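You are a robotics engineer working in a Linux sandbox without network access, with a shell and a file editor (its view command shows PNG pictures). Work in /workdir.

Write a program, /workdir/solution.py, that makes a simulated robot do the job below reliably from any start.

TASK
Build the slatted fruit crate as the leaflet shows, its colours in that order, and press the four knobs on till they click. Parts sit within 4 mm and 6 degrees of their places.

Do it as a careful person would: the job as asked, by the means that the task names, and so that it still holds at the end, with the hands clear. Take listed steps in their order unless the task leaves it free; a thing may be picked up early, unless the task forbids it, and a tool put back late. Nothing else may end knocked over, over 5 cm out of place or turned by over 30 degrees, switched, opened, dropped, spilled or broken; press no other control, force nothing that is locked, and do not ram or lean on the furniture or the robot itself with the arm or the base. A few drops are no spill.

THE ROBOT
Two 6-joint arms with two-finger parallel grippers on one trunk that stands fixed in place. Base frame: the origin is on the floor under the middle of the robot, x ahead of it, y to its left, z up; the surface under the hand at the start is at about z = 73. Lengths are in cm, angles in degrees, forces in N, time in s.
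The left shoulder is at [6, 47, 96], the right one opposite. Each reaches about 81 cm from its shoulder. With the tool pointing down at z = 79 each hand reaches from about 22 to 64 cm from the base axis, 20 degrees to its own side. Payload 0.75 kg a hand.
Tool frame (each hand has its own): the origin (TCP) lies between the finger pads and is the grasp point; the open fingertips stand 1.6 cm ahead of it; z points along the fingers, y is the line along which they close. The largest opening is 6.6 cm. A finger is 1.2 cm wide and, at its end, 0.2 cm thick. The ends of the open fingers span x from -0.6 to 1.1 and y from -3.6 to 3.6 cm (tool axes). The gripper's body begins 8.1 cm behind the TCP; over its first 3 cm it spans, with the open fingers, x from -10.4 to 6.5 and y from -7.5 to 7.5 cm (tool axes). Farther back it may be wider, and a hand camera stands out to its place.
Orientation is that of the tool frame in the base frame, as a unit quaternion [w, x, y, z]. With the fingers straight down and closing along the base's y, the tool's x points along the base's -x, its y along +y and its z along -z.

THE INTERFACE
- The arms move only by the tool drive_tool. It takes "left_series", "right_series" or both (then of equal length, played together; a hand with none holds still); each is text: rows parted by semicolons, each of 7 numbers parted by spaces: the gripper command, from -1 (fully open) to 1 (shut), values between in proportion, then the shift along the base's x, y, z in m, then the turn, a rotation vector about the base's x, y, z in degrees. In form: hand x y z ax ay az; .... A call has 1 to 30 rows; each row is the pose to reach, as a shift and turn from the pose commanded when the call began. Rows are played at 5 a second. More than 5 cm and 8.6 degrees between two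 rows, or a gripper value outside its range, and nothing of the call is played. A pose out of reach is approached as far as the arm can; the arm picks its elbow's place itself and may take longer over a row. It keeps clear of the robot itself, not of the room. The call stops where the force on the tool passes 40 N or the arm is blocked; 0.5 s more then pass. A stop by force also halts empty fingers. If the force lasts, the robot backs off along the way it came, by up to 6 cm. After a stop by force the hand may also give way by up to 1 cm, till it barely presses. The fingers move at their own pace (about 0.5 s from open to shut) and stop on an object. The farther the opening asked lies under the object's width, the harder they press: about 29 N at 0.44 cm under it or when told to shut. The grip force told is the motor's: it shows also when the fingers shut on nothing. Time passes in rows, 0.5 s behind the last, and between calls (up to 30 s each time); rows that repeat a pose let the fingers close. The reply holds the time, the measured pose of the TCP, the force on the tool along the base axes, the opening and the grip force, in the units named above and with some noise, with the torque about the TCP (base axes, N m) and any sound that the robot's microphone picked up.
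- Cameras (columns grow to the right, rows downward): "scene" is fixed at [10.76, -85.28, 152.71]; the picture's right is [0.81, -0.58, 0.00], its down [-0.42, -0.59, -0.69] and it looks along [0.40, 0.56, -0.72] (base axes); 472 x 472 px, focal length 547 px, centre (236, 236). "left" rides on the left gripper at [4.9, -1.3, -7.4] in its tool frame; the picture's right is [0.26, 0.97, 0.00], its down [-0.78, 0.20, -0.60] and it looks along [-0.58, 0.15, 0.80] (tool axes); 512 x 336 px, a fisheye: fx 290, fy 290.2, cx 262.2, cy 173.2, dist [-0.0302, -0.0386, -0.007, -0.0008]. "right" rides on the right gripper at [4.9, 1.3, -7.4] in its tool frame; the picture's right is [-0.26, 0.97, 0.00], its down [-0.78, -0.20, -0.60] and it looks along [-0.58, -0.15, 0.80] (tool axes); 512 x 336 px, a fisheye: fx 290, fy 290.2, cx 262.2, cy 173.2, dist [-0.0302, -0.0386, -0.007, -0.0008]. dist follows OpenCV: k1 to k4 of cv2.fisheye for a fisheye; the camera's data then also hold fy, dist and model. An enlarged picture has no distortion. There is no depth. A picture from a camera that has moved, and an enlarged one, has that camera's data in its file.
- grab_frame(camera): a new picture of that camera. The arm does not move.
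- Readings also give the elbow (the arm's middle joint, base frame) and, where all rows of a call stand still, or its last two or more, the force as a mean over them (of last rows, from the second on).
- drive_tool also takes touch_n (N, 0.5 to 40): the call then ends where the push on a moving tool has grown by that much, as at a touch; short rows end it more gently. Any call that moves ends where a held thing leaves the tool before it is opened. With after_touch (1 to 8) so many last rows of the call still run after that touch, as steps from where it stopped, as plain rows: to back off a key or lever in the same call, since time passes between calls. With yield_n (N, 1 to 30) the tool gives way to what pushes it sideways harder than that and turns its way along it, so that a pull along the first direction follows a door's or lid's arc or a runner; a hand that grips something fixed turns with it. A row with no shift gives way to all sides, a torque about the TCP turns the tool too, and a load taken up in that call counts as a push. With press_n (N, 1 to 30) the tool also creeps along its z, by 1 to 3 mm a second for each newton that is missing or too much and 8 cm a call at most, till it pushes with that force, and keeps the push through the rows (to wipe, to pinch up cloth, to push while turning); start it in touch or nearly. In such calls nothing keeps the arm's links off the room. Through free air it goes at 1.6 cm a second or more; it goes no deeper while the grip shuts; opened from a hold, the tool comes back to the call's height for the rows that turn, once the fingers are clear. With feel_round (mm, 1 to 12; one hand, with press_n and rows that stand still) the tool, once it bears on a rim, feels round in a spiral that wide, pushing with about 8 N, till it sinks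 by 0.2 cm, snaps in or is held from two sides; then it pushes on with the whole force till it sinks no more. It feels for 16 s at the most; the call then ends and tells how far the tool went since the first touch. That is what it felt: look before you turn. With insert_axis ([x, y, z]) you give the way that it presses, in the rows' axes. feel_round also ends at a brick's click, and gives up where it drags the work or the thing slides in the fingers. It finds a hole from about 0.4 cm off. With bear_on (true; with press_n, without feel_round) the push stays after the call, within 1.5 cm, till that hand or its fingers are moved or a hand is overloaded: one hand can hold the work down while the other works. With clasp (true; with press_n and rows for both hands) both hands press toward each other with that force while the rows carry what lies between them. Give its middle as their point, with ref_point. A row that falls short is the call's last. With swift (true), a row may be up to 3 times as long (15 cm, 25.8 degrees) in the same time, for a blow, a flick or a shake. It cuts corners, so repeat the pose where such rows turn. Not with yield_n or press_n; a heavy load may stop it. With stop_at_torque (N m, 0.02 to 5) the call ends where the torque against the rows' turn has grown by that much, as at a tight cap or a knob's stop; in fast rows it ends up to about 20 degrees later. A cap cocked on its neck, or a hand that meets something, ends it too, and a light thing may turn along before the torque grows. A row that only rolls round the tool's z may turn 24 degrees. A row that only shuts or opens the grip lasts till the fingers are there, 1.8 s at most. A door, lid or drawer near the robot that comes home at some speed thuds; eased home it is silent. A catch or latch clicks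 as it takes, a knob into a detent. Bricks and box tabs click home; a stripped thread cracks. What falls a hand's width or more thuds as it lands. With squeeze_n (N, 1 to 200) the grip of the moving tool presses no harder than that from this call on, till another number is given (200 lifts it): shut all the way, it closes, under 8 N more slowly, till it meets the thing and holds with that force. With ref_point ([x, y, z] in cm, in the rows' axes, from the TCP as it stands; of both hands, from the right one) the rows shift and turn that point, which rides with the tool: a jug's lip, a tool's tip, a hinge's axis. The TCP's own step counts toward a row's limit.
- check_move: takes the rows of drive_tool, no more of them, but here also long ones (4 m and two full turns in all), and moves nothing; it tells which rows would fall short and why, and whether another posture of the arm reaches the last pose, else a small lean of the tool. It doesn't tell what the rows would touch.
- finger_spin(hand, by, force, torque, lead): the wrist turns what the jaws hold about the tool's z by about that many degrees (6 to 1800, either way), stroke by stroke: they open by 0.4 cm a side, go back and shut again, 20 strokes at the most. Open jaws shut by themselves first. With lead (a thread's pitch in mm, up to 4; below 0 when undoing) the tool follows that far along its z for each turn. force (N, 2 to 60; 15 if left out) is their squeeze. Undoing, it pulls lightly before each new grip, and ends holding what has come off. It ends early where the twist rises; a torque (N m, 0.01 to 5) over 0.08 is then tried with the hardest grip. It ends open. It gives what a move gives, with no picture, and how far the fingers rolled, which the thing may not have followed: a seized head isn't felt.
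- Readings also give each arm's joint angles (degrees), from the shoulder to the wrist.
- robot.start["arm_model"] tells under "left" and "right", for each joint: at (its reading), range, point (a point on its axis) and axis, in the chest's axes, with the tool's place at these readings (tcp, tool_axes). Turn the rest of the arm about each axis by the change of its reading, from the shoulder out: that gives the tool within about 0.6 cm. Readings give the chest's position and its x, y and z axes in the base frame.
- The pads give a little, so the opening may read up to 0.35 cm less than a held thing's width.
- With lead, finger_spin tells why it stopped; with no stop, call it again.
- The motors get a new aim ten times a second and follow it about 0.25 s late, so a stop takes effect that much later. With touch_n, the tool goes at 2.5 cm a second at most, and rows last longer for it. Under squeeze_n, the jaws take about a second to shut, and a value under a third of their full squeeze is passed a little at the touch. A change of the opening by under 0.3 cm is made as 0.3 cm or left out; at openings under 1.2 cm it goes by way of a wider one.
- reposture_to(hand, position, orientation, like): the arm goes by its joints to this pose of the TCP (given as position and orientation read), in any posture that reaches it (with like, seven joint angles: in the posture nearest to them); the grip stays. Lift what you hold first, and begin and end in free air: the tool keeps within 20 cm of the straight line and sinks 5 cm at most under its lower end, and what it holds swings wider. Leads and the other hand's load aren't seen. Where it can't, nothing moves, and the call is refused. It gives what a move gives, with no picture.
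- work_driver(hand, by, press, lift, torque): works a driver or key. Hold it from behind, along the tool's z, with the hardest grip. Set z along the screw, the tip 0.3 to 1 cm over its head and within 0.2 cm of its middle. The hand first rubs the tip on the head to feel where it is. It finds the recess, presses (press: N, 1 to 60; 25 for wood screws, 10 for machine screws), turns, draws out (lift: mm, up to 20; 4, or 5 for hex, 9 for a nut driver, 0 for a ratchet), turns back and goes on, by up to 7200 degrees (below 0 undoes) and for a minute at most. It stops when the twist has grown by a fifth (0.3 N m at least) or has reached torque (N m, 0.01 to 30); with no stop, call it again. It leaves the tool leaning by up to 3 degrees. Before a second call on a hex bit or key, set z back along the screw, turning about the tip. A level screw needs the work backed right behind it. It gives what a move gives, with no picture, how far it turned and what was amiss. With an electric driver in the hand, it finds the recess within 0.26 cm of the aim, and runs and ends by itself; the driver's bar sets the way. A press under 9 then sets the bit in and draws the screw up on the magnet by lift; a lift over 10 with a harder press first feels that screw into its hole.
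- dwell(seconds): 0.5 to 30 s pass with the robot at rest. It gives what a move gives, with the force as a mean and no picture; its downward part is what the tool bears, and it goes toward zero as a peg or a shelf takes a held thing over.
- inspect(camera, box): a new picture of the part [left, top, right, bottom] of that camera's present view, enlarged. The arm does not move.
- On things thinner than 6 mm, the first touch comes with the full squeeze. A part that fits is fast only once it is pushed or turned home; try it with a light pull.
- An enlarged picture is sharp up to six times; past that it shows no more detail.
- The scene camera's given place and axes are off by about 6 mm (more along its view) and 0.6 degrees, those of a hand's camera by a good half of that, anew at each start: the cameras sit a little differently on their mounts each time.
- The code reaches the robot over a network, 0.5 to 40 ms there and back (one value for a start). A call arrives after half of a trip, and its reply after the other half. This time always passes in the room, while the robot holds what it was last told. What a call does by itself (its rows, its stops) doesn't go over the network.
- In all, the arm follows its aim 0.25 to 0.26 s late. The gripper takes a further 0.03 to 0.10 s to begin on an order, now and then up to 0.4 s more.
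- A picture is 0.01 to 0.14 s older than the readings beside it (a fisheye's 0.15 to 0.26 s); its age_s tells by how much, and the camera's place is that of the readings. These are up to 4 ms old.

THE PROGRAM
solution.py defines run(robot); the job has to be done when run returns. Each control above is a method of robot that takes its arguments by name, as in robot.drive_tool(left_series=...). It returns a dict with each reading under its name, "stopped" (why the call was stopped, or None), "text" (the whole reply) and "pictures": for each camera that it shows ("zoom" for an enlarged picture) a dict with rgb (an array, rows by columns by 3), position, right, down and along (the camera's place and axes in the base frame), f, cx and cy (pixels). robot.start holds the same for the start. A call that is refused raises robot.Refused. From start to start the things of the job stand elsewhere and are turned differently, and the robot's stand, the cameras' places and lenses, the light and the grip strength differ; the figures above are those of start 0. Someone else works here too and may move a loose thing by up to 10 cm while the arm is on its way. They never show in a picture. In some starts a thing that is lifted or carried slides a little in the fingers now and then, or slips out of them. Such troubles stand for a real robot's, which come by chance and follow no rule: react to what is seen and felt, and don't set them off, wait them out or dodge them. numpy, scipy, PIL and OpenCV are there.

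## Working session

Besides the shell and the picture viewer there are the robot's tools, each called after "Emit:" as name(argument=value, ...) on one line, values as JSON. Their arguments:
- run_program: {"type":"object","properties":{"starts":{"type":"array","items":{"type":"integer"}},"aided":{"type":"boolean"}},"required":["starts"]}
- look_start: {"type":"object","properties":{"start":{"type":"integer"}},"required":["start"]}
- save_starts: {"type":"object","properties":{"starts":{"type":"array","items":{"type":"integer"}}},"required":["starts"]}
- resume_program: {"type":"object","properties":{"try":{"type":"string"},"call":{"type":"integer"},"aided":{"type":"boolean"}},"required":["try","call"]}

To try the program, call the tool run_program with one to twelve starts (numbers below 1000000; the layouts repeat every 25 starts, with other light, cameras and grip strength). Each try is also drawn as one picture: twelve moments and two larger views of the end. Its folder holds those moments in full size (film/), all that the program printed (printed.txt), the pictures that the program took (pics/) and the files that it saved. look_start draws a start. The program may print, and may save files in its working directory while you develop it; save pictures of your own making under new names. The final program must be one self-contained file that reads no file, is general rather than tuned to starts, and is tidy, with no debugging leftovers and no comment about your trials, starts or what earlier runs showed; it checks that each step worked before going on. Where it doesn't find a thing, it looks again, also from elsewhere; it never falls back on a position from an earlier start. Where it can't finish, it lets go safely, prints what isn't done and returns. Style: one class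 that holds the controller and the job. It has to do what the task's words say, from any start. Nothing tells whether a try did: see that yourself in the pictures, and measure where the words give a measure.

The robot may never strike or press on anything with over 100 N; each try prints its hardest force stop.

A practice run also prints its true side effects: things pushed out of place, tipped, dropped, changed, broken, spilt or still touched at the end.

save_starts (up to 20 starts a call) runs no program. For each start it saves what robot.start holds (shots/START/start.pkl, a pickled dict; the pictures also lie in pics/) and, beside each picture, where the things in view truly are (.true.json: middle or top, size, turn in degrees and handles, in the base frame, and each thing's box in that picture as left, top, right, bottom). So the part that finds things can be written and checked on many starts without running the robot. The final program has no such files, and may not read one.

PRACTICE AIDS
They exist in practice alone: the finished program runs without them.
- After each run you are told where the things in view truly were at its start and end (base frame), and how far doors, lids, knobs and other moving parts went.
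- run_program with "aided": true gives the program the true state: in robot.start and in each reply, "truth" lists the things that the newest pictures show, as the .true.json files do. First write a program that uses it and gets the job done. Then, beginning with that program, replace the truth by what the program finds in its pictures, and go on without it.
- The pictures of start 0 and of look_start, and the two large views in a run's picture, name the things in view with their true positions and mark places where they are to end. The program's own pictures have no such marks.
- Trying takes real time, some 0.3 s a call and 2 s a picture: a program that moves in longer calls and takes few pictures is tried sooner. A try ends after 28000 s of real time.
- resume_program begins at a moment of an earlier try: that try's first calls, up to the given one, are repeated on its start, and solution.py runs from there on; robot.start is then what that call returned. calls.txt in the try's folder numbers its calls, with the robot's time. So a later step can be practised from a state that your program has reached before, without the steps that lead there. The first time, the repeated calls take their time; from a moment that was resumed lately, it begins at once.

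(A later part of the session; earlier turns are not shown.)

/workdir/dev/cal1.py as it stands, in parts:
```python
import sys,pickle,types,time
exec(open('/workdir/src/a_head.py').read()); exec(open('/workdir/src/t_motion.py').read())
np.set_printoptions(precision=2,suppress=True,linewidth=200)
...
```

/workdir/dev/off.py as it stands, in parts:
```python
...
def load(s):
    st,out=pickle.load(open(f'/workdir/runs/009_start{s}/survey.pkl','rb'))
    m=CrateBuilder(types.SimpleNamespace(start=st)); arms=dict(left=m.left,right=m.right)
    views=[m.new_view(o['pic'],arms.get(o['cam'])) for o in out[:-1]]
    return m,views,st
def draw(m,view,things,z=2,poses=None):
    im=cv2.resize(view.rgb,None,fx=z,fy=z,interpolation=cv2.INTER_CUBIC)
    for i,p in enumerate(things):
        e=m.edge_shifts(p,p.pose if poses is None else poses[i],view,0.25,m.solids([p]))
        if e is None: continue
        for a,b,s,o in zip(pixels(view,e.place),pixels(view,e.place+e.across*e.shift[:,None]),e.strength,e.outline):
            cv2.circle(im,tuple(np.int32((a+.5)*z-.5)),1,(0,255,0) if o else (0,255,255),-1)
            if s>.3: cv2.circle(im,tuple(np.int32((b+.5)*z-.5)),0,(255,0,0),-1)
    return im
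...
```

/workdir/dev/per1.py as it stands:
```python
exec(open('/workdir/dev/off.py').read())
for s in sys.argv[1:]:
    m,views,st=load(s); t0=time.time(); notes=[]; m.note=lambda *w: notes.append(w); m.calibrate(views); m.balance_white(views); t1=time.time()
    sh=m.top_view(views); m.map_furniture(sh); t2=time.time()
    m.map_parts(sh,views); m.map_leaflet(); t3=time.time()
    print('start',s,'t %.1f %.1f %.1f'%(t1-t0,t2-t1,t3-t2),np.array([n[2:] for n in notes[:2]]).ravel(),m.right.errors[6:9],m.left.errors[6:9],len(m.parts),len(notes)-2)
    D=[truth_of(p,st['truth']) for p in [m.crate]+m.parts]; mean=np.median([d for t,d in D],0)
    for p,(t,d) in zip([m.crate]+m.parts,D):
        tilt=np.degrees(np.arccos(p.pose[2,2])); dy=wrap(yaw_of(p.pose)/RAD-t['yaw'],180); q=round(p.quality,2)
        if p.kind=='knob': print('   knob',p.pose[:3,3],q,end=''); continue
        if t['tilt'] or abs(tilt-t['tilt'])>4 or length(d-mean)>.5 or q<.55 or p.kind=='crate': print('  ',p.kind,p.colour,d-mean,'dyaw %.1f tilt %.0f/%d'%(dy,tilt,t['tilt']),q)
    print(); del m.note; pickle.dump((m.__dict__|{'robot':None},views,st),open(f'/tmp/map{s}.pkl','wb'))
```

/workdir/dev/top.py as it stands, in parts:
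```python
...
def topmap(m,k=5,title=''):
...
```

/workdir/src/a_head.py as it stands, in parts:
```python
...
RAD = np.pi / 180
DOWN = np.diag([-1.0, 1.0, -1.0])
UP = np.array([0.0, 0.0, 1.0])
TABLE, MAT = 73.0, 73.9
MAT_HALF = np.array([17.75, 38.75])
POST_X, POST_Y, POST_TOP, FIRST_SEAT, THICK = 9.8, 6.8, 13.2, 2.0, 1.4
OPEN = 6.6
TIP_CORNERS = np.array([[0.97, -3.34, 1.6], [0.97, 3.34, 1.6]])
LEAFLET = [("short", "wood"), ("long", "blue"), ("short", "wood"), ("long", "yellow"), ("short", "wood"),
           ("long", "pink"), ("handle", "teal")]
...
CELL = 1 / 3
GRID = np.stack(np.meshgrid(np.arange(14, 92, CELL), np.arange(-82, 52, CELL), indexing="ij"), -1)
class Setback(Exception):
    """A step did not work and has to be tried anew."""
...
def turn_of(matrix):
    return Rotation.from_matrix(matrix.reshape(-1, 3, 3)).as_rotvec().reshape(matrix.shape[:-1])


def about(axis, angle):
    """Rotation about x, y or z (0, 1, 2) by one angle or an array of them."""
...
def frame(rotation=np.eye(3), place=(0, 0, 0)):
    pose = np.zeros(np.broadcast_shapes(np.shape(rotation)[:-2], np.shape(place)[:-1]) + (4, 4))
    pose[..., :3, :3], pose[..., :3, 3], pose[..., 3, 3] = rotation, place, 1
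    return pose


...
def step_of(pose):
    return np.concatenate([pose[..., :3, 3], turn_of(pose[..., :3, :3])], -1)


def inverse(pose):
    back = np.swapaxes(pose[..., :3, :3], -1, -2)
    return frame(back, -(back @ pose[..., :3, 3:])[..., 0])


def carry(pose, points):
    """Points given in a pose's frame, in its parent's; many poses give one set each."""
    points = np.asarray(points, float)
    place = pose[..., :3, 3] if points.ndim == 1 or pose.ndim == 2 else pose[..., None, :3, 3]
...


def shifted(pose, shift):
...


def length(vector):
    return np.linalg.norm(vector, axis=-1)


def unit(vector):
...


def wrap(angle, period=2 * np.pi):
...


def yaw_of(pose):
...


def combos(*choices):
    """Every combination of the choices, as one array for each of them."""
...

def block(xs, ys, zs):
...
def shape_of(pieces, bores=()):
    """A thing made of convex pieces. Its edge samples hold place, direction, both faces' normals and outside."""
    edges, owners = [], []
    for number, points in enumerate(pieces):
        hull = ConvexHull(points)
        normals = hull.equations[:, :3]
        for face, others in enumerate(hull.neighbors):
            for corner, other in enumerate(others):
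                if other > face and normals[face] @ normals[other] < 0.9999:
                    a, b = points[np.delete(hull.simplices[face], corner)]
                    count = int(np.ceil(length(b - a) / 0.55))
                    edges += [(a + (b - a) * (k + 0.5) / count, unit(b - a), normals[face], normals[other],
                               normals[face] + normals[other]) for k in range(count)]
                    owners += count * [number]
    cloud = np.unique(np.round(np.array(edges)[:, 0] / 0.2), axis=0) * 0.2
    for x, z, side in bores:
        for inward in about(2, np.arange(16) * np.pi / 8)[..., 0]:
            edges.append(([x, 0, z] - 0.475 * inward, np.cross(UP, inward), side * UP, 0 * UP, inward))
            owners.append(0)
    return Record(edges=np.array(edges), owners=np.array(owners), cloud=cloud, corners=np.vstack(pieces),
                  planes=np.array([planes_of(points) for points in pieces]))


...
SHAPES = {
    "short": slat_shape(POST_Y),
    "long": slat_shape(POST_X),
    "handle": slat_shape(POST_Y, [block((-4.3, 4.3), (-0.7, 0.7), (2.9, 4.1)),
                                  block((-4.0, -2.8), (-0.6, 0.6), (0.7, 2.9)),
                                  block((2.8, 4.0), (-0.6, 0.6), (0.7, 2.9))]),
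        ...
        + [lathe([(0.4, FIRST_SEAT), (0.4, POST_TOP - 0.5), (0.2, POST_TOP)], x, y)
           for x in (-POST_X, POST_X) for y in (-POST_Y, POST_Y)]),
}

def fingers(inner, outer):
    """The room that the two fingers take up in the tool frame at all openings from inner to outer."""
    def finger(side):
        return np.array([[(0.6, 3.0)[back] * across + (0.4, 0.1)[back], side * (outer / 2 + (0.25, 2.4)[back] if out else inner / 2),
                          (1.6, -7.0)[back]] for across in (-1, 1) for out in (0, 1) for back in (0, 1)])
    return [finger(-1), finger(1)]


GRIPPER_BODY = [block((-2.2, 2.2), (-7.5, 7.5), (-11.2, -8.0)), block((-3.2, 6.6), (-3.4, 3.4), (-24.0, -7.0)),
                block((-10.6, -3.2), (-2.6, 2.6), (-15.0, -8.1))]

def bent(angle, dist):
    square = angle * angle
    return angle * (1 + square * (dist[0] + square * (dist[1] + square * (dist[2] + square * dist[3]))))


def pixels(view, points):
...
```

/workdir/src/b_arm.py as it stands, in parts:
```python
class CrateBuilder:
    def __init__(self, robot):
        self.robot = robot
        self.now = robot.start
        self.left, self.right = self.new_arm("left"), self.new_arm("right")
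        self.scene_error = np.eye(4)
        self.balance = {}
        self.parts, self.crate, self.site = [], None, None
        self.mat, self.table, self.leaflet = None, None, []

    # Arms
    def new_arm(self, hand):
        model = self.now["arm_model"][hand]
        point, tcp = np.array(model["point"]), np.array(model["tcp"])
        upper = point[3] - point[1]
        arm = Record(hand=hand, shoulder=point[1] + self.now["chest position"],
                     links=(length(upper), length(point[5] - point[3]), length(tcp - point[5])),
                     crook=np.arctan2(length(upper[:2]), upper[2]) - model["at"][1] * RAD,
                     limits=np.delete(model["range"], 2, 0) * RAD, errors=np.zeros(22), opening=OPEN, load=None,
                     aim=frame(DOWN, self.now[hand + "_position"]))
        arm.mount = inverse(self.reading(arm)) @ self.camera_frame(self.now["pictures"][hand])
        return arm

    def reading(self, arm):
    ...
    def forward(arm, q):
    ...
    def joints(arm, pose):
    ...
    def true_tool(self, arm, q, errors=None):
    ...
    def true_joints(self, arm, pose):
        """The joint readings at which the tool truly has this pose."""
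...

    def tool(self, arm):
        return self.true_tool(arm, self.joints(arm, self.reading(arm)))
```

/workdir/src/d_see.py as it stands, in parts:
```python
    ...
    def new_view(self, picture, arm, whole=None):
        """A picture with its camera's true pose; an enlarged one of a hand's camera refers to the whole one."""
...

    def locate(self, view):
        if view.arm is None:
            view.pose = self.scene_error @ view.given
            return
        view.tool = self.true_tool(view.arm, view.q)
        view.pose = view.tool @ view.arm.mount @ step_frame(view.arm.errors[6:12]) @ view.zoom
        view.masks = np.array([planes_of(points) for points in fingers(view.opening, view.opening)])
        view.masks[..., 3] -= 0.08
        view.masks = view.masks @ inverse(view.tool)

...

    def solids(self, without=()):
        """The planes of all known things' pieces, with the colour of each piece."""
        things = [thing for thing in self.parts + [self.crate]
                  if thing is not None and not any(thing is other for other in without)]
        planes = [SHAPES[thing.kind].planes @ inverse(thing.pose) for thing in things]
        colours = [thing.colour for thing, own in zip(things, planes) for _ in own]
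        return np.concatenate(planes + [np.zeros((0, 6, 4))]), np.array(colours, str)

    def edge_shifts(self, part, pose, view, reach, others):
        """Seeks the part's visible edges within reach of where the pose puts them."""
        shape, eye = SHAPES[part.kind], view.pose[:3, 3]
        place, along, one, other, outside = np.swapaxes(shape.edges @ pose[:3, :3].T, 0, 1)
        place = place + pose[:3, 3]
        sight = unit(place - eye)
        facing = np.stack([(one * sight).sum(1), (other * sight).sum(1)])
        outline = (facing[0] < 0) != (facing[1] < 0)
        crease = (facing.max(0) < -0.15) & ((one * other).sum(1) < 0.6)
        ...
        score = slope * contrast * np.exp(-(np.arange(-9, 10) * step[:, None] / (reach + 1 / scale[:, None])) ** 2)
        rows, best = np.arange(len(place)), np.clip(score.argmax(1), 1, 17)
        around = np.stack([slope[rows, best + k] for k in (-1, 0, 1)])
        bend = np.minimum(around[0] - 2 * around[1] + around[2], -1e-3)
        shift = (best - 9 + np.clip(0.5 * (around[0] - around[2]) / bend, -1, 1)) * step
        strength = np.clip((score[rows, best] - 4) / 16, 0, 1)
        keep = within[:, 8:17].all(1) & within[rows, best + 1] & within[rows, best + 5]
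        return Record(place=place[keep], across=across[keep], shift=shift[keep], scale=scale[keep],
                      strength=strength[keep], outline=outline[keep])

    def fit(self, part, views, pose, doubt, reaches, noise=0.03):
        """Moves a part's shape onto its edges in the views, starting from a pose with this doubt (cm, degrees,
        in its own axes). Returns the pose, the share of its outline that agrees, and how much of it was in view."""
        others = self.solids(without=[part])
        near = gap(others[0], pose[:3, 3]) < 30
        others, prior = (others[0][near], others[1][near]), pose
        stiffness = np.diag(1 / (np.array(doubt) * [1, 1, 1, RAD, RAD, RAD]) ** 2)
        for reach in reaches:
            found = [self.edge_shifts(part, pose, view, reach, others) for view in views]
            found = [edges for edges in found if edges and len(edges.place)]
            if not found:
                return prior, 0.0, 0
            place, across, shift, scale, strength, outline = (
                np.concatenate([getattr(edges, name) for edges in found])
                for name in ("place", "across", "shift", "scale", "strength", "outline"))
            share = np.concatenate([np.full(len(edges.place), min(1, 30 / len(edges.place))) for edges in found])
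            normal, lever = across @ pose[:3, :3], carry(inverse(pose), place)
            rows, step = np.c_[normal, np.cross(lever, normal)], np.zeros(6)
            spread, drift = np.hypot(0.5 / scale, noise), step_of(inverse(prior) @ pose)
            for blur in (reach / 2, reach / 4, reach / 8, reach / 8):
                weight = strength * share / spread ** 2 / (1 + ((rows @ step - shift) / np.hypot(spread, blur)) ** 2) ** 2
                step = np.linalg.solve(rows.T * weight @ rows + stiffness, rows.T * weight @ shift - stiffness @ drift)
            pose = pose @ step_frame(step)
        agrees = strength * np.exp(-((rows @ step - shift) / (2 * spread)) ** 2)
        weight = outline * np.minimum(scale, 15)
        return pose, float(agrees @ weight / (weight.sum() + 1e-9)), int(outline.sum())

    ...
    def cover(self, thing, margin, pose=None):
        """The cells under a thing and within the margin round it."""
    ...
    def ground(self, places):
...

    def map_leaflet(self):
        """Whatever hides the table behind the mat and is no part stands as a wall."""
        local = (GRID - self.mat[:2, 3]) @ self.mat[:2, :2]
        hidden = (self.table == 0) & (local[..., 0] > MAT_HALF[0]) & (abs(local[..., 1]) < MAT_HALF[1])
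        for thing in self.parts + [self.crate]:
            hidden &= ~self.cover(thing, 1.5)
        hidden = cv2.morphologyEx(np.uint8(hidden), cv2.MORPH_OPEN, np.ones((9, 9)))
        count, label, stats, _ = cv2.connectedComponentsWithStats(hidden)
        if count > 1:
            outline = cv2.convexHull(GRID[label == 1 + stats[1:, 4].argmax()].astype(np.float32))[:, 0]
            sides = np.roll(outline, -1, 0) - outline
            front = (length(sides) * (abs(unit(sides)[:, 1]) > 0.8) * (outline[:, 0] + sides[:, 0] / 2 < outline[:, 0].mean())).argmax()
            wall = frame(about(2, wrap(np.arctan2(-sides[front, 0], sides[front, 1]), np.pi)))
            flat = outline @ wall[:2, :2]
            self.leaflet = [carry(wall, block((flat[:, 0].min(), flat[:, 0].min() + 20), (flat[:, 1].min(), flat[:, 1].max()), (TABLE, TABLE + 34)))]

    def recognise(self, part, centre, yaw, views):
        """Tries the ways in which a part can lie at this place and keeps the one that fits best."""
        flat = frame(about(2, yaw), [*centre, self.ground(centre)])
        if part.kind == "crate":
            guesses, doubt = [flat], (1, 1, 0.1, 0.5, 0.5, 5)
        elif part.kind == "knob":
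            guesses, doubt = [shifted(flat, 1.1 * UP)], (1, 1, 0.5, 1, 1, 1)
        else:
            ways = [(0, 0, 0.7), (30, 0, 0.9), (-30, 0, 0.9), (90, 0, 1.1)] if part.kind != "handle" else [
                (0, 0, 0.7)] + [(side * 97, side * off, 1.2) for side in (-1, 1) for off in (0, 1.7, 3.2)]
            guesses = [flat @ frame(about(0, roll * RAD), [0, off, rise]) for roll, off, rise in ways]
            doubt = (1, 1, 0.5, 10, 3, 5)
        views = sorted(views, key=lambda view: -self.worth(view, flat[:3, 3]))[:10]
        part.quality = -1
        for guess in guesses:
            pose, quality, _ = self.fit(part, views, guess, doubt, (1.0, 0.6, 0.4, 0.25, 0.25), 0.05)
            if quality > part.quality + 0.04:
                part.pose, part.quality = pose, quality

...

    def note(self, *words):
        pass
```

```bash
cd /workdir; python - <<'EOF'
import re
p='src/a_head.py'; s=open(p).read()
s=s.replace('''OPEN = 6.6
''','''POSTS = np.array([[x, y, 0] for x in (-POST_X, POST_X) for y in (-POST_Y, POST_Y)])
HOLE = {"short": POST_Y, "long": POST_X, "handle": POST_Y, "knob": 0.0}
OPEN, REACH = 6.6, 59.3
# For each joint: the range in use, the stretch at its ends that is shunned, and the slack that friction leaves.
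LOW, HIGH = np.array([-100, -60, 34, -165, 15, -165]) * RAD, np.array([100, 67, 150, 165, 121, 165]) * RAD
SHUNNED = np.array([10, 10, 20, 20, 10, 20]) * RAD
SLACK = np.array([0.17, 0.8, 0.2, 0.12, 0.2, 0.12]) * RAD
''')
s=s.replace('''    return Record(edges=np.array(edges), owners=np.array(owners), cloud=cloud, corners=np.vstack(pieces),
''','''    return Record(edges=np.array(edges), owners=np.array(owners), cloud=cloud, pieces=pieces, corners=np.vstack(pieces),
''')
s=s.replace('''           for x in (-POST_X, POST_X) for y in (-POST_Y, POST_Y)]),''','''           for x, y, _ in POSTS]),''')
a=s.index('GRIPPER_BODY ='); b=s.index('def bent')
s=s[:a]+'''def skin(corners, spacing):
    """Points all over the faces of a solid with eight corners."""
    counts = [int(length(corners[k] - corners[0]) / spacing) + 2 for k in (4, 2, 1)]
    shares = combos(*(np.linspace(0, 1, count) for count in counts)).T
    shares = shares[((shares == 0) | (shares == 1)).any(1), None]
    return np.where(block((0, 1), (0, 1), (0, 1)), shares, 1 - shares).prod(-1) @ corners


FINGER_SKIN = np.vstack([skin(corners, 0.8) for corners in fingers(0, 0)])
FINGER_SIDE = np.repeat([[0, -0.5, 0], [0, 0.5, 0]], len(FINGER_SKIN) // 2, 0)
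BODY_SKIN = np.vstack([skin(block(*spans), 1.4) for spans in (
    ((-2.2, 2.2), (-7.5, 7.5), (-11.2, -7.6)), ((-3.2, 6.6), (-3.4, 3.4), (-22.0, -7.4)),
    ((-10.6, -3.2), (-2.6, 2.6), (-15.0, -7.6)))])


def pinching(rotation, point, depth):
    """The tool's pose with this point between the pads, that deep behind the fingertips."""
    return frame(rotation, point - 0.42 * rotation[..., 0] - (1.6 - np.asarray(depth))[..., None] * rotation[..., 2])


def roll_of(pose):
    return np.arctan2(pose[..., 2, 1], pose[..., 2, 2])


def lying(pose):
    return pose[..., 2, 2] < 0.57


def cells_of(points):
    index = np.rint((points[..., :2] - GRID[0, 0]) / CELL).astype(int)
    return np.clip(index[..., 0], 0, GRID.shape[0] - 1), np.clip(index[..., 1], 0, GRID.shape[1] - 1)


def depth_in(mask):
    return CELL * cv2.distanceTransform(np.uint8(mask), cv2.DIST_L2, 5)


def spine_of(kind):
    return np.outer(np.linspace(-1, 1, 11), [HOLE[kind], 0, 0])


'''+s[b:]
open(p,'w').write(s)

p='src/b_arm.py'; s=open(p).read()
s=s.replace('''        self.parts, self.crate, self.site = [], None, None
        self.mat, self.table, self.leaflet = None, None, []
''','''        self.parts, self.crate = [], None
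        self.mat, self.table = None, None
        self.floor = np.full(GRID.shape[:2], MAT, np.float32)
        self.reserved = np.zeros(GRID.shape[:2], bool)
''')
s=s.replace('''                     limits=np.delete(model["range"], 2, 0) * RAD, errors=np.zeros(22), opening=OPEN, load=None,
                     aim=frame(DOWN, self.now[hand + "_position"]))''','''                     errors=np.zeros(22), opening=OPEN, load=None, hold=None, parked=False,
                     aim=frame(DOWN, self.now[hand + "_position"]), lag=np.zeros(6), way=np.zeros(6))''')
s=s.replace('''    def tool(self, arm):
        return self.true_tool(arm, self.joints(arm, self.reading(arm)))
''','''    def angles(self, arm):
        return self.joints(arm, self.reading(arm))

    def tool(self, arm):
        return self.true_tool(arm, self.angles(arm))

    def strain(self, arm, poses):
        """Zero for easy poses, rising toward the joints' limits and infinite beyond them."""
        q = self.true_joints(arm, poses)
        room = np.minimum(q - LOW, HIGH - q) / SHUNNED
        return np.where(room.min(-1) > 0, np.clip(1 - room, 0, 1).sum(-1), np.inf)

    @staticmethod
    def raised(arm, pose, rise):
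        """The pose that much higher, drawn toward the shoulder where it would be out of reach."""
        pose = shifted(pose, np.multiply.outer(rise, UP))
        wrist = pose[..., :3, 3] - arm.links[2] * pose[..., :3, 2] - arm.shoulder
        return shifted(pose, wrist * (np.minimum(1, (REACH + 0.2) / length(wrist)) - 1)[..., None])
''')
open(p,'w').write(s)

p='src/d_see.py'; s=open(p).read()
a=s.index('    def map_leaflet'); b=s.index('    def recognise')
s=s[:a]+'''    def map_floor(self):
        """The heights of table, mat and robot stand. What hides the table behind the mat is the leaning leaflet."""
        floor = np.where(GRID[..., 0] < 18.5, 84, self.ground(GRID))
        local = (GRID - self.mat[:2, 3]) @ self.mat[:2, :2]
        hidden = (self.table == 0) & (local[..., 0] > MAT_HALF[0]) & (abs(local[..., 1]) < MAT_HALF[1])
        for thing in self.parts + [self.crate]:
            hidden &= ~self.cover(thing, 1.5)
        hidden = cv2.morphologyEx(np.uint8(hidden), cv2.MORPH_OPEN, np.ones((9, 9)))
        count, label, stats, _ = cv2.connectedComponentsWithStats(hidden)
        if count > 1:
            outline = cv2.convexHull(GRID[label == 1 + stats[1:, 4].argmax()].astype(np.float32))[:, 0]
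            sides = np.roll(outline, -1, 0) - outline
            facing = (abs(unit(sides)[:, 1]) > 0.8) & (outline[:, 0] + sides[:, 0] / 2 < outline[:, 0].mean())
            front = sides[(length(sides) * facing).argmax()]
            axes = about(2, wrap(np.arctan2(-front[0], front[1]), np.pi))[:2, :2]
            flat, cells = outline @ axes, GRID @ axes
            behind = (cells[..., 0] - flat[:, 0].min()) * (abs(cells[..., 1] - np.clip(cells[..., 1], flat[:, 1].min(), flat[:, 1].max())) < 1.5)
            floor = np.maximum(floor, TABLE + np.minimum(1.8 * behind, 27))
        self.floor = floor.astype(np.float32)

'''+s[b:]
# fit with members
old=s[s.index('    def fit(self'):s.index('            if not found:\n')]
new='''    def fit(self, part, views, pose, doubt, reaches, noise=0.03):
        """Moves a part's shape onto its edges in the views, starting from a pose with this doubt (cm, degrees,
        in its own axes). Returns the pose, the share of its outline that agrees, and how much of it was in view."""
        members = [(part, np.eye(4), noise)]
        if part is self.crate:
            members += [(other, other.seat, noise + 0.05) for other in self.parts if other.state == "built"]
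        others, prior = [self.solids(member, pose[:3, 3]) for member, _, _ in members], pose
        stiffness = np.diag(1 / (np.array(doubt) * [1, 1, 1, RAD, RAD, RAD]) ** 2)
        for reach in reaches:
            found = [self.edge_shifts(member, pose @ seat, view, reach, around, play)
                     for (member, seat, play), around in zip(members, others) for view in views]
            found = [edges for edges in found if edges and len(edges.place)]
'''
s=s.replace(old,new)
s=s.replace('''            place, across, shift, scale, strength, outline = (
                np.concatenate([getattr(edges, name) for edges in found])
                for name in ("place", "across", "shift", "scale", "strength", "outline"))''','''            place, across, shift, scale, spread, strength, outline = (
                np.concatenate([getattr(edges, name) for edges in found])
                for name in ("place", "across", "shift", "scale", "spread", "strength", "outline"))''')
s=s.replace('''            spread, drift = np.hypot(0.5 / scale, noise), step_of(inverse(prior) @ pose)''','''            drift = step_of(inverse(prior) @ pose)''')
s=s.replace('def edge_shifts(self, part, pose, view, reach, others):','def edge_shifts(self, part, pose, view, reach, others, noise):')
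s=s.replace('''                      strength=strength[keep], outline=outline[keep])''','''                      spread=np.hypot(0.5 / scale[keep], noise), strength=strength[keep], outline=outline[keep])''')
old=s[s.index('    def solids('):s.index('    def edge_shifts')]
new='''    def things(self):
        return self.parts + ([self.crate] if self.crate else [])

    def solids(self, without, place):
        """The planes of the other things' pieces round a place, with the colour of each piece."""
        things = [thing for thing in self.things() if thing is not without and length(thing.pose[:3, 3] - place) < 35]
        planes = [SHAPES[thing.kind].planes @ inverse(thing.pose) for thing in things]
        colours = [thing.colour for thing, own in zip(things, planes) for _ in own]
        return np.concatenate(planes + [np.zeros((0, 6, 4))]), np.array(colours, str)

'''
s=s.replace(old,new)
s=s.replace("for thing in self.parts + [self.crate]:\n            hidden","for thing in self.things():\n            hidden")
s=re.sub(r'\n *self\.note\(.*\)','',s); s=s[:s.index('    def note(')]
s=s.replace('''    def locate(self, view):''','''    def look(self, arm):
        self.now = self.robot.dwell(seconds=0.5)
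        return self.new_view(self.robot.grab_frame(camera=arm.hand)["pictures"][arm.hand], arm)

    def enlarge(self, whole, place, half):
        """An enlarged view of what lies within that many cm of a place."""
        size = np.array(whole.rgb.shape[1::-1])
        side = int(np.clip(2 * half * whole.focal[0] / length(place - whole.pose[:3, 3]), 60, 200))
        left, top = np.clip(np.int32(pixels(whole, place) - side / 2), 0, size - side).tolist()
        reply = self.robot.inspect(camera=whole.camera, box=[left, top, left + side, top + side])
        return self.new_view(reply["pictures"]["zoom"], whole.arm, whole)

    def locate(self, view):''')
open(p,'w').write(s)
EOF
cat > src/c_move.py <<'EOF'
    # Motion

    def play(self, arm, poses, **options):
        for first in range(0, len(poses), 30):
            batch = np.array(poses[first:first + 30])
            rows = np.c_[np.full(len(batch), 1 - 2 * arm.opening / OPEN), (batch[:, :3, 3] - arm.aim[:3, 3]) / 100,
                         turn_of(batch[:, :3, :3] @ arm.aim[:3, :3].T) / RAD]
            series = ";".join(" ".join(f"{value:.5f}" for value in row) for row in rows)
            self.now = self.robot.drive_tool(**{arm.hand + "_series": series}, **options)
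            arm.aim = batch[-1]
            if self.now["stopped"]:
                arm.aim, arm.lag, arm.way = self.reading(arm), np.zeros(6), np.zeros(6)
                raise Setback(f"the {arm.hand} arm stopped: {self.now['stopped']}")

    def lead(self, arm, poses, pace=1.0):
        """Takes the tool through true poses. Each joint is commanded ahead by the lag that it showed last."""
        q, command, rows = self.angles(arm), self.joints(arm, arm.aim), []
        for goal in self.true_joints(arm, np.reshape(poses, (-1, 4, 4))):
            way = np.where(abs(goal - q) > 0.06 * RAD, np.sign(goal - q), arm.way)
            arm.lag, arm.way, q = arm.lag + (way - arm.way) * SLACK, way, goal
            fine = self.forward(arm, np.linspace(command, goal + arm.lag, 21))
            steps = step_of(inverse(fine[:-1]) @ fine[1:])
            count = int(20 / pace * max(length(steps[:, :3]).max() / 4.6, length(steps[:, 3:]).max() / (8.2 * RAD))) + 1
            rows += list(self.forward(arm, np.linspace(command, goal + arm.lag, count + 1)[1:]))
            command = goal + arm.lag
        self.play(arm, rows)
        arm.lag = np.clip(command - self.angles(arm), -4 * RAD, 4 * RAD)

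    def grip(self, arm, opening, **options):
        arm.opening = opening
        self.play(arm, [arm.aim], **options)
        return self.now[arm.hand + "_opening"]

    def travel(self, arm, goal):
        """Goes to a pose by way of the lowest level that passes over everything."""
        tops, ends, routes = self.heights(2.0), (self.tool(arm), goal), []
        for level in range(78, 112, 3):
            rises = [max(0, level - pose[2, 3]) for pose in ends]
            up, down = (self.raised(arm, pose, np.linspace(0, rise, int(np.ceil(rise / 4.4)) + 1))
                        for pose, rise in zip(ends, rises))
            path = self.true_tool(arm, np.linspace(*self.true_joints(arm, np.array([up[-1], down[-1]])), 40))
            room = self.clearance(path, max(arm.opening, 2.4), tops)
            if arm.load:
                room = np.minimum(room, self.room(carry(path @ arm.hold, SHAPES[arm.load.kind].cloud), tops))
            cost = np.clip(2 - room, 0, 3).sum() + 0.02 * sum(rises)
            routes.append((cost + 30 * (rises[1] > 0 and np.isinf(self.strain(arm, down[-1]))), [*up[1:], *down[::-1]]))
        arm.parked = False
        self.lead(arm, min(routes, key=lambda route: route[0])[1])

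    def park(self, arm):
        if not arm.parked:
            side = np.sign(arm.shoulder[1])
            self.travel(arm, frame(about(2, -20 * side * RAD) @ DOWN, [26, 42 * side, 108]))
            arm.parked = True

    def visit(self, arm, goal):
        self.park(self.left if arm is self.right else self.right)
        self.travel(arm, goal)

    def sink(self, arm, goal, rises):
        """Comes down on a pose in ever shorter steps, so that the joints' lags are learnt on the way."""
        for rise in rises:
            self.lead(arm, self.raised(arm, goal, rise))

EOF
cat > src/e_plan.py <<'EOF'
    # Planning

    def heights(self, margin, without=None):
        """The height of what stands in each cell, with all things widened by the margin."""
        tops = np.zeros_like(self.floor)
        for thing in self.things():
            for piece in SHAPES[thing.kind].pieces if thing is not without and thing.state != "held" else []:
                corners = carry(thing.pose, piece)
                outline = cv2.convexHull(np.int32(np.stack(cells_of(corners)[::-1], -1)))
                tops = np.maximum(tops, cv2.fillConvexPoly(0 * tops, outline, float(corners[:, 2].max())))
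        widening = cv2.getStructuringElement(cv2.MORPH_ELLIPSE, 2 * (2 * round(margin / CELL) + 1,))
        return np.maximum(cv2.dilate(tops, widening), self.floor)

    @staticmethod
    def room(points, tops):
        return (points[..., 2] - tops[cells_of(points)]).min(-1)

    def clearance(self, tools, opening, tops, body_tops=None):
        """How far the gripper stays over everything in each pose."""
        pads = carry(tools, FINGER_SKIN + np.multiply.outer(opening, FINGER_SIDE))
        body = self.room(carry(tools, BODY_SKIN), tops if body_tops is None else body_tops)
        return np.minimum(self.room(pads, tops), body)

    def grasps(self, arm, part, building):
        """The best way to take a part for each way of holding it. Closing pads square up a part that they meet askew."""
        roll, on_side, hole = roll_of(part.pose), lying(part.pose), HOLE[part.kind]
        point, flips, askew, width, depth = part.pose[:3, 3], (0, 180), (0, -8, 8, -16, 16), 2.2, 0.55
        offsets = [3.4 - hole] if building else hole * np.array([-0.8, -0.45, 0, 0.45, 0.8])
        pitches = (0, -10, -20) if building else (0, -12, 12, -24, 24, -36, 36, -48)
        if part.kind == "knob":
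            offsets, askew, roll, width, depth = [0], [0], 0, 2.3, 0.65
            flips = (-90, 90) if on_side else range(0, 360, 15)
            pitches = (0, -10, 10, -20, 20) if building else (0, -15, 15, -30, 30, -42, 42, -50)
        elif on_side:
            roll, width = roll - np.sign(roll) * np.pi / 2, THICK
            if part.kind == "handle":
                point, offsets, width = carry(part.pose, [0, 0, 3.5]), (-1.2, 0, 1.2), 1.2
        offset, flip, pitch, lean, skew = combos(offsets, flips, pitches, askew, askew)
        point = point + np.outer(offset * np.cos(flip * RAD), part.pose[:3, 0])
        wrist = about(2, flip * RAD) @ about(1, pitch * RAD) @ DOWN
        tools = pinching(about(2, yaw_of(part.pose) + skew * RAD) @ about(0, lean * RAD) @ wrist, point, depth)
        opening = width + 1.4 + 0.03 * abs(skew)
        cost = (self.strain(arm, tools) + 0.012 * abs(pitch) + 0.06 * abs(skew) + 0.03 * abs(lean)
                + 0.03 * abs(lean - roll / RAD) + 0.08 * abs(offset) + 0.05 * (offset > 0))
        good = np.flatnonzero(np.isfinite(cost))
        room = self.clearance(tools[good], opening[good], self.heights(0.6, part), self.heights(0.6))
        back = np.zeros(len(cost))
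        back[good] = np.clip(0.15 - room, 0, None) / -tools[good, 2, 2]
        tools = shifted(tools, -back[:, None] * tools[:, :3, 2])
        squared = pinching(about(2, yaw_of(part.pose)) @ about(0, roll) @ wrist, point, depth - back)
        cost = np.where(back < (0.5 if building else 1.0), cost + 3 * back ** 2, np.inf)
        best = np.arange(0, len(cost), len(askew) ** 2) + cost.reshape(-1, len(askew) ** 2).argmin(1)
        best = best[np.isfinite(cost[best])]
        return Record(tools=tools[best], holds=inverse(squared[best]) @ part.pose, opening=opening[best],
                      cost=cost[best], width=width)

    def cheapest(self, arm, part, goals, costs, building, grasps=None):
        """The cheapest way for an arm to take a part and let go of it in one of the goal poses, if there is any."""
        grasps = grasps or self.grasps(arm, part, building)
        reverse, tops = inverse(grasps.holds), self.heights(0.6, part)
        wrists = carry(goals, reverse[:, :3, 3] - arm.links[2] * reverse[:, :3, 2])
        pairs = np.argwhere(length(wrists - arm.shoulder) < REACH)
        pairs = pairs[np.argsort(costs[pairs[:, 0]] + grasps.cost[pairs[:, 1]])][:40000]
        best = None
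        for goal, grasp in (pairs[first:first + 800].T for first in range(0, len(pairs), 800)):
            cost = costs[goal] + grasps.cost[grasp]
            if best and best.cost < cost[0] + 0.5:
                break
            tools = goals[goal] @ reverse[grasp]
            rise = self.crate.pose[2, 3] + POST_TOP + 4.5 - goals[goal, 2, 3] if building else 2
            cost += np.maximum(self.strain(arm, tools), self.strain(arm, shifted(tools, np.multiply.outer(rise, UP))))
            good = np.flatnonzero(np.isfinite(cost))
            drop = np.zeros(len(cost))
            drop[good] = np.clip(0.1 - self.clearance(tools[good], grasps.width + 1.2, tops), 0, None)
            allowed = 3.0 if building and part.kind != "knob" else 0.6
            cost = np.where(drop < allowed, cost + drop / allowed, np.inf)
            k = cost.argmin()
            if cost[k] < (best.cost if best else np.inf):
                best = Record(arm=arm, part=part, cost=cost[k], number=goal[k], goal=goals[goal[k]], width=grasps.width,
                              tool=grasps.tools[grasp[k]], hold=grasps.holds[grasp[k]], opening=grasps.opening[grasp[k]])
        return best

    def spots(self, part, aside):
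        """Free places for a part: the poses in which it is let go, those in which it comes to rest, and their costs."""
        knob = part.kind == "knob"
        x, y, yaw = combos(np.arange(25, 64, 1.5), np.arange(-74, 20, 1.5), np.arange(0, 360, 15) * RAD)
        places = frame(about(2, yaw), np.c_[x, y, self.ground(np.c_[x, y])])
        taken = self.reserved | (self.heights(0, part) > MAT + 0.2) | self.cover(self.crate, 1.5)
        under = cells_of(carry(places, spine_of(part.kind)))
        space, mat = depth_in(~taken)[under].min(1), self.ground(GRID) == MAT
        firm = np.where(places[:, 2, 3] == MAT, depth_in(mat)[under][:, 2:9].min(1) + 1,
                        depth_in(~mat & (self.table > 0))[under].min(1))
        need = 5.5 if lying(part.pose) and not knob else 3.4
        keep = (space > need) & (firm > need - 0.4)
        places, space = places[keep], space[keep]
        flat = shifted(places, -SHAPES[part.kind].corners[:, 2].min() * UP)
        ready, tops = np.full(len(flat), np.inf), self.heights(1.0, part)
        for pitch in (0, -10, -20):
            tools = flat @ pinching(about(1, pitch * RAD) @ DOWN, [0 if knob else 3.4 - HOLE[part.kind], 0, 0], 0.3)
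            strain = self.strain(self.right, shifted(tools, 0.7 * unit(tools[:, :3, 3] - self.right.shoulder))) - 0.04 * pitch
            for part_of in np.array_split(np.flatnonzero(np.isfinite(strain) & np.isinf(ready)), 12):
                ready[part_of] = np.where(self.clearance(tools[part_of], 3.8, tops) > 0, strain[part_of], np.inf)
        far = 7 + 0.3 * abs(length(places[:, :2, 3] - self.right.shoulder[:2]) - 38)
        costs = 0.015 * length(places[:, :3, 3] - part.pose[:3, 3]) + 0.3 * np.clip(6 - space, 0, None)
        costs += aside * 0.1 * np.clip(places[:, 1, 3] + 25, 0, None)
        ways = [(0, 0, np.minimum(ready, far))]
        if lying(part.pose):
            roll = roll_of(part.pose) / RAD
            leans = {"knob": (0, 10, 20), "handle": (16, 20)}.get(part.kind, (45,))
            ways = [(np.sign(roll) * lean, 0, ways[0][2] + 0.03 * lean) for lean in leans] + [(roll, roll, far + 9)]
        poses = []
        for rolls in zip(*((held, rest) for held, rest, _ in ways)):
            turned = about(0, np.array(rolls) * RAD)
            rise = -(SHAPES[part.kind].corners @ turned[:, 2].T).min(0)
            poses.append((places @ frame(turned, np.outer(rise, UP))[:, None]).reshape(-1, 4, 4))
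        return poses[0], poses[1], np.concatenate([costs + extra for _, _, extra in ways])

    def plan_move(self, parts, aside=False):
        """The cheapest way to lay one of the parts where the right hand takes it better."""
        plans = []
        for part in parts:
            goals, rests, costs = self.spots(part, aside)
            for plan in filter(None, (self.cheapest(arm, part, goals, costs, False) for arm in (self.right, self.left))):
                plan.rest = rests[plan.number]
                plans.append(plan)
        return min(plans, key=lambda plan: plan.cost, default=None)

    def plan_pull(self, stuck):
        """A straight pull on one post that brings the crate, trailing behind it, within the right arm's upright
        reach and leaves the middle free for passing parts on. Also tells which parts are in its way."""
        loose, pulls = [part for part in self.parts if part.state == "loose"], []
        spines = np.array([carry(part.pose, spine_of(part.kind)) for part in loose])
        lengths = np.arange(0, 42, 1.5)
        for post, heading in itertools.product(POSTS, np.arange(-72, 73, 6) * RAD):
            swing = heading - 2 * np.arctan(np.tan(heading / 2) * np.exp(-lengths / 16.6))
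            way = about(2, heading) @ unit(post)
            poses = self.crate.pose @ frame(about(2, swing), post + np.outer(lengths, way)) @ frame(place=-post)
            local = carry(inverse(poses), spines.reshape(-1, 3))[..., :2].reshape(len(poses), len(loose), -1, 2)
            apart = length(np.clip(abs(local) - [10.9, 7.9], 0, None)).min(-1) - 1.1
            swept = np.logical_or.accumulate(apart < np.minimum(1.8, apart[0] - 0.2))
            posts = carry(poses, POSTS)[..., :2]
            reach = length(posts - self.right.shoulder[:2])
            overhang = (abs((posts - self.mat[:2, 3]) @ self.mat[:2, :2]) - MAT_HALF).max((1, 2))
            crowding = swept | (apart < 5)
            cost = (1.5 * np.clip(reach.max(1) - 52, 0, None) + 6 * np.clip(reach.max(1) - 55, 0, None)
                    + np.clip(posts[..., 1].max(1) + 14, 0, None) + 3 * np.clip(overhang + 1.5, 0, None)
                    + crowding.sum(1) + swept @ [40.0 * any(part is other for other in stuck) for part in loose]
                    + 0.03 * lengths + 2.5 * (lengths > 0) + abs(heading))
            k = cost.argmin()
            pulls.append(Record(cost=cost[k], post=post, poses=poses[:k + 1],
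                                crowd=[part for part, near in zip(loose, crowding[k]) if near]))
        return min(pulls, key=lambda pull: pull.cost)

EOF
cat > dev/dry.py <<'EOF'
# kinematic dry run of the planner on a stored map
exec(open('/workdir/dev/top.py').read().split("if __name__")[0])
def desc(m,pl):
    t=pl.tool; h=inverse(pl.hold); tg=pl.goal@h
    return '%s %s/%s from %s tilt %2.0f off %4.1f -> %s yaw %4.0f roll %3.0f tilt %2.0f cost %.1f'%(pl.arm.hand[0],pl.part.kind,pl.part.colour,pl.part.pose[:2,3].round(),np.degrees(np.arccos(-t[2,2])),h[0,3],pl.goal[:2,3].round(),yaw_of(pl.goal)/RAD,roll_of(pl.goal)/RAD,np.degrees(np.arccos(np.clip(-tg[2,2],-1,1))),pl.cost)
ims=[]; V='-v' in sys.argv
for s in [a for a in sys.argv[1:] if a!='-v']:
    d,views,st=pickle.load(open(f'/tmp/map{s}.pkl','rb')); m=CrateBuilder.__new__(CrateBuilder); m.__dict__=d
    t0=time.time(); moves=[]
    def move(pl):
        moves.append(pl)
        if V or pl.cost>5: print('  move',desc(m,pl))
        pl.part.pose=pl.rest
    m.move=move
    def pull(p): print('  pull',p.post,len(p.poses)*1.5,p.poses[-1][:2,3],'yaw %.0f->%.0f cost %.1f'%(yaw_of(p.poses[0])/RAD,yaw_of(p.poses[-1])/RAD,p.cost),'far %.1f'%length(carry(p.poses[-1],POSTS)[:,:2]-m.right.shoulder[:2]).max()); m.crate.pose=p.poses[-1]
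    m.pull=pull
    for p in m.parts:
        if p.kind=='knob' and p.pose[2,3]<74.4: p.pose=frame(about(2,np.random.rand()*6.3)@about(0,112*RAD),p.pose[:3,3])
    print('start',s)
    try:
        m.place_crate(); ims.append(topmap(m,title=s))
        def build_in(pl,seat):
            if V or pl.cost>3: print('  build',desc(m,pl))
            pl.part.state,pl.part.seat,pl.part.pose='built',seat,m.crate.pose@seat
        m.build_in=build_in
        for step in STEPS: m.complete(step)
    except Setback as e: print('  SETBACK',e); ims.append(topmap(m,title=s+' fail'))
    print('  moves',len(moves),'time %.0f'%(time.time()-t0))
if len(ims)%2: ims.append(0*ims[0])
cv2.imwrite('/tmp/m.png',np.vstack([np.hstack(ims[i:i+2]) for i in range(0,len(ims),2)])[...,::-1])
EOF
sed -i 's/^    for w in m.leaflet.*/    im[cv2.resize(m.floor[::-1,::-1],(im.shape[1],im.shape[0]))>75]=(90,40,40)/' dev/top.py
sed -i 's/m.map_leaflet()/m.map_floor()/; s/notes=\[\]; m.note=lambda \*w: notes.append(w);/notes=[];/; s/ del m.note;//' dev/per1.py
sed -i 's/m.solids(\[p\]))/m.solids(p,p.pose[:3,3]),.03)/' dev/off.py
python - <<'EOF'
p='/workdir/src/a_head.py'; s=open(p).read()
s=s.replace('''def fingers(inner''','''def seats_of(layer):
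    """Where the two slats of a layer belong in the crate's frame."""
    height = FIRST_SEAT + (layer + 0.5) * THICK
    if LEAFLET[layer][0] == "long":
        return [frame(place=[0, side * POST_Y, height]) for side in (-1, 1)]
    return [frame(about(2, np.pi / 2), [side * POST_X, 0, height]) for side in (-1, 1)]


STEPS = [Record(kind=kind, colour=colour, seats=seats_of(layer)) for layer, (kind, colour) in enumerate(LEAFLET)]
STEPS.append(Record(kind="knob", colour="red", seats=frame(place=POSTS + (FIRST_SEAT + len(LEAFLET) * THICK + 1.1) * UP)))


def fingers(inner''')
open(p,'w').write(s)
EOF
cat > src/g_job.py <<'EOF'
    # The job

    def place_crate(self):
        """Clears a way for the crate floor and draws it to where it is built."""
        stuck = []
        for _ in range(16):
            pull = self.plan_pull(stuck)
            self.reserved = np.any([self.cover(self.crate, 0.5, pose) for pose in pull.poses], 0)
            self.reserved |= self.cover(self.crate, 4, pull.poses[-1])
            crowd = [part for part in pull.crowd if not any(part is other for other in stuck)]
            if crowd:
                part = min(crowd, key=lambda part: part.pose[1, 3])
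                plan = self.plan_move([part], aside=True)
                if plan:
                    self.move(plan)
                else:
                    stuck.append(part)
            elif len(pull.poses) > 1:
                self.pull(pull)
                stuck = []
            else:
                break
        self.reserved[:] = False

    def free_seats(self, step):
        built = [part.seat[:3, 3] for part in self.parts if part.state == "built"]
        return [seat for seat in step.seats if all(length(seat[:3, 3] - place) > 1 for place in built)]

    def complete(self, step):
        """Fills the seats of one step of the leaflet."""
        for _ in range(14):
            seats = self.free_seats(step)
            if not seats:
                return
            turns = np.arange(0, 360, 15 if step.kind == "knob" else 180) * RAD
            seats = (np.array(seats)[:, None] @ frame(about(2, turns))).reshape(-1, 4, 4)
            parts = [part for part in self.parts if (part.kind, part.colour, part.state) == (step.kind, step.colour, "loose")]
            plans = [self.cheapest(self.right, part, self.crate.pose @ seats, np.zeros(len(seats)), True)
                     for part in parts if not lying(part.pose)]
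            plan = min(filter(None, plans), key=lambda plan: plan.cost, default=None)
            if plan:
                self.build_in(plan, seats[plan.number])
                continue
            plan = self.plan_move(parts)
            if plan is None:
                raise Setback(f"no {step.colour} {step.kind} part can be reached")
            self.move(plan)
        raise Setback("the parts do not come within reach")
EOF
export OMP_NUM_THREADS=1; time python dev/per1.py 0 2 3 5 6 8 9 11 | grep start; time python dev/dry.py 0 -v
```

```text
start 0 t 2.8 1.9 7.8 [] [0.08 0.29 0.1 ] [ 0.15 -0.1   0.21] 18 -2
start 2 t 2.9 2.1 8.1 [] [0.57 0.07 0.41] [-0.16  0.02 -0.39] 18 -2
start 3 t 2.6 2.1 8.2 [] [ 0.28 -0.19  0.58] [ 0.4  -0.07  0.65] 18 -2
start 5 t 2.7 2.2 8.2 [] [ 0.39  0.19 -0.03] [-0.36 -0.1   0.57] 18 -2
start 6 t 2.9 2.0 8.0 [] [ 0.03  0.43 -0.59] [-0.26  0.15  0.38] 18 -2
start 8 t 2.6 2.1 8.2 [] [ 0.04 -0.04  0.13] [-0.07 -0.3   0.27] 18 -2
start 9 t 3.5 2.1 8.6 [] [-0.08 -0.21 -0.79] [ 0.1  -0.18  0.75] 18 -2
start 11 t 2.6 2.0 7.7 [] [-0.04 -0.08 -0.1 ] [ 0.06  0.22 -0.05] 18 -2
start 0
  move r handle/teal from [ 52. -56.] tilt  0 off  0.4 -> [ 40. -60.] yaw    0 roll   0 tilt  0 cost 0.2
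  move r short/wood from [ 37. -51.] tilt  0 off  0.4 -> [ 37. -68.] yaw    0 roll   0 tilt  0 cost 0.3
  move r short/wood from [ 37. -45.] tilt  0 off -2.6 -> [ 61. -64.] yaw   30 roll   0 tilt  0 cost 1.1
  move r short/wood from [ 48. -39.] tilt  0 off  0.4 -> [ 34. -12.] yaw   60 roll   0 tilt  0 cost 2.0
  move r short/wood from [ 38. -34.] tilt  0 off  0.4 -> [ 42. -42.] yaw  -45 roll   0 tilt  0 cost 0.2
  move r short/wood from [ 35. -28.] tilt  0 off  0.4 -> [ 55. -48.] yaw -135 roll   0 tilt  0 cost 0.6
  move r short/wood from [ 34. -12.] tilt  0 off  0.4 -> [ 37. -50.] yaw  -30 roll   0 tilt  0 cost 0.9
  move r knob/red from [ 26. -11.] tilt 50 off -0.0 -> [ 31. -32.] yaw   30 roll  20 tilt 42 cost 1.6
  move r knob/red from [ 45. -10.] tilt 15 off  0.1 -> [ 50. -41.] yaw  -75 roll   0 tilt 15 cost 0.7
  move r knob/red from [31. -4.] tilt  0 off  0.1 -> [ 56. -40.] yaw  -15 roll   0 tilt  1 cost 1.3
  move l long/blue from [45.  9.] tilt  0 off  0.4 -> [44. 12.] yaw   90 roll   0 tilt  0 cost 21.1
  pull [9.8 6.8 0. ] 21.0 [ 43.67 -16.29] yaw 85->132 cost 33.4 far 56.6
  build r short/wood from [ 56. -34.] tilt  0 off  3.0 -> [ 50. -24.] yaw -138 roll   0 tilt  0 cost 1.0
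  build r short/wood from [ 42. -42.] tilt  0 off  3.0 -> [37. -9.] yaw -138 roll   0 tilt  0 cost 1.0
  move l long/blue from [44. 12.] tilt  0 off  0.4 -> [44. 13.] yaw   90 roll   0 tilt  0 cost 17.7
  move r long/blue from [44. 13.] tilt 29 off -4.8 -> [ 42. -38.] yaw  120 roll   0 tilt 24 cost 6.8
  build r long/blue from [ 42. -38.] tilt  0 off -6.0 -> [ 39. -21.] yaw  -48 roll   0 tilt  0 cost 0.8
  move l long/blue from [62.  9.] tilt 36 off  9.0 -> [44. 13.] yaw   90 roll   0 tilt 36 cost 20.9
  move r long/blue from [44. 13.] tilt 29 off -4.8 -> [ 42. -38.] yaw  120 roll   0 tilt 24 cost 6.8
  build r long/blue from [ 42. -38.] tilt  0 off -6.0 -> [ 49. -12.] yaw  -48 roll   0 tilt  0 cost 1.1
  build r short/wood from [ 61. -64.] tilt  0 off -3.0 -> [ 50. -24.] yaw   42 roll  -0 tilt  0 cost 0.3
  build r short/wood from [ 37. -68.] tilt  0 off -3.0 -> [37. -9.] yaw   42 roll  -0 tilt  0 cost 0.3
  build r long/yellow from [34. 10.] tilt 10 off -6.2 -> [ 39. -21.] yaw  132 roll  -0 tilt 10 cost 0.7
  move l long/yellow from [51.  9.] tilt 12 off  0.7 -> [32.  7.] yaw   90 roll   0 tilt 12 cost 0.8
  build r long/yellow from [32.  7.] tilt  0 off -6.0 -> [ 49. -12.] yaw  -48 roll   0 tilt  0 cost 0.8
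  build r short/wood from [ 55. -48.] tilt  0 off  3.0 -> [ 50. -24.] yaw -138 roll   0 tilt  0 cost 0.3
  build r short/wood from [ 37. -50.] tilt  0 off -3.0 -> [37. -9.] yaw   42 roll  -0 tilt  0 cost 0.5
  build r long/pink from [39. 10.] tilt  8 off -6.0 -> [ 39. -21.] yaw  132 roll  -0 tilt  0 cost 3.1
  move l long/pink from [56.  9.] tilt 24 off  8.0 -> [37.  4.] yaw   45 roll   0 tilt 24 cost 1.5
  build r long/pink from [37.  4.] tilt  0 off -6.0 -> [ 49. -12.] yaw  -48 roll   0 tilt  0 cost 0.8
  build r handle/teal from [ 40. -60.] tilt  0 off -3.0 -> [ 50. -24.] yaw   42 roll  -0 tilt  0 cost 0.3
  build r handle/teal from [ 63. -52.] tilt  0 off -3.0 -> [37. -9.] yaw   42 roll  -0 tilt  0 cost 0.3
  build r knob/red from [ 50. -41.] tilt  0 off  0.0 -> [ 45. -28.] yaw  -33 roll   0 tilt  0 cost 0.0
  build r knob/red from [ 56. -40.] tilt  0 off  0.2 -> [ 32. -14.] yaw  102 roll  -0 tilt  0 cost 0.0
  build r knob/red from [ 31. -32.] tilt 10 off -0.2 -> [42. -4.] yaw  -93 roll   0 tilt 10 cost 0.1
  build r knob/red from [ 29. -40.] tilt 10 off -0.2 -> [ 55. -19.] yaw -108 roll   0 tilt 11 cost 0.6
  moves 17 time 5
real	1m44.744s
user	1m43.849s
sys	0m0.840s

real	0m5.460s
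user	0m5.134s
sys	0m0.296s
```

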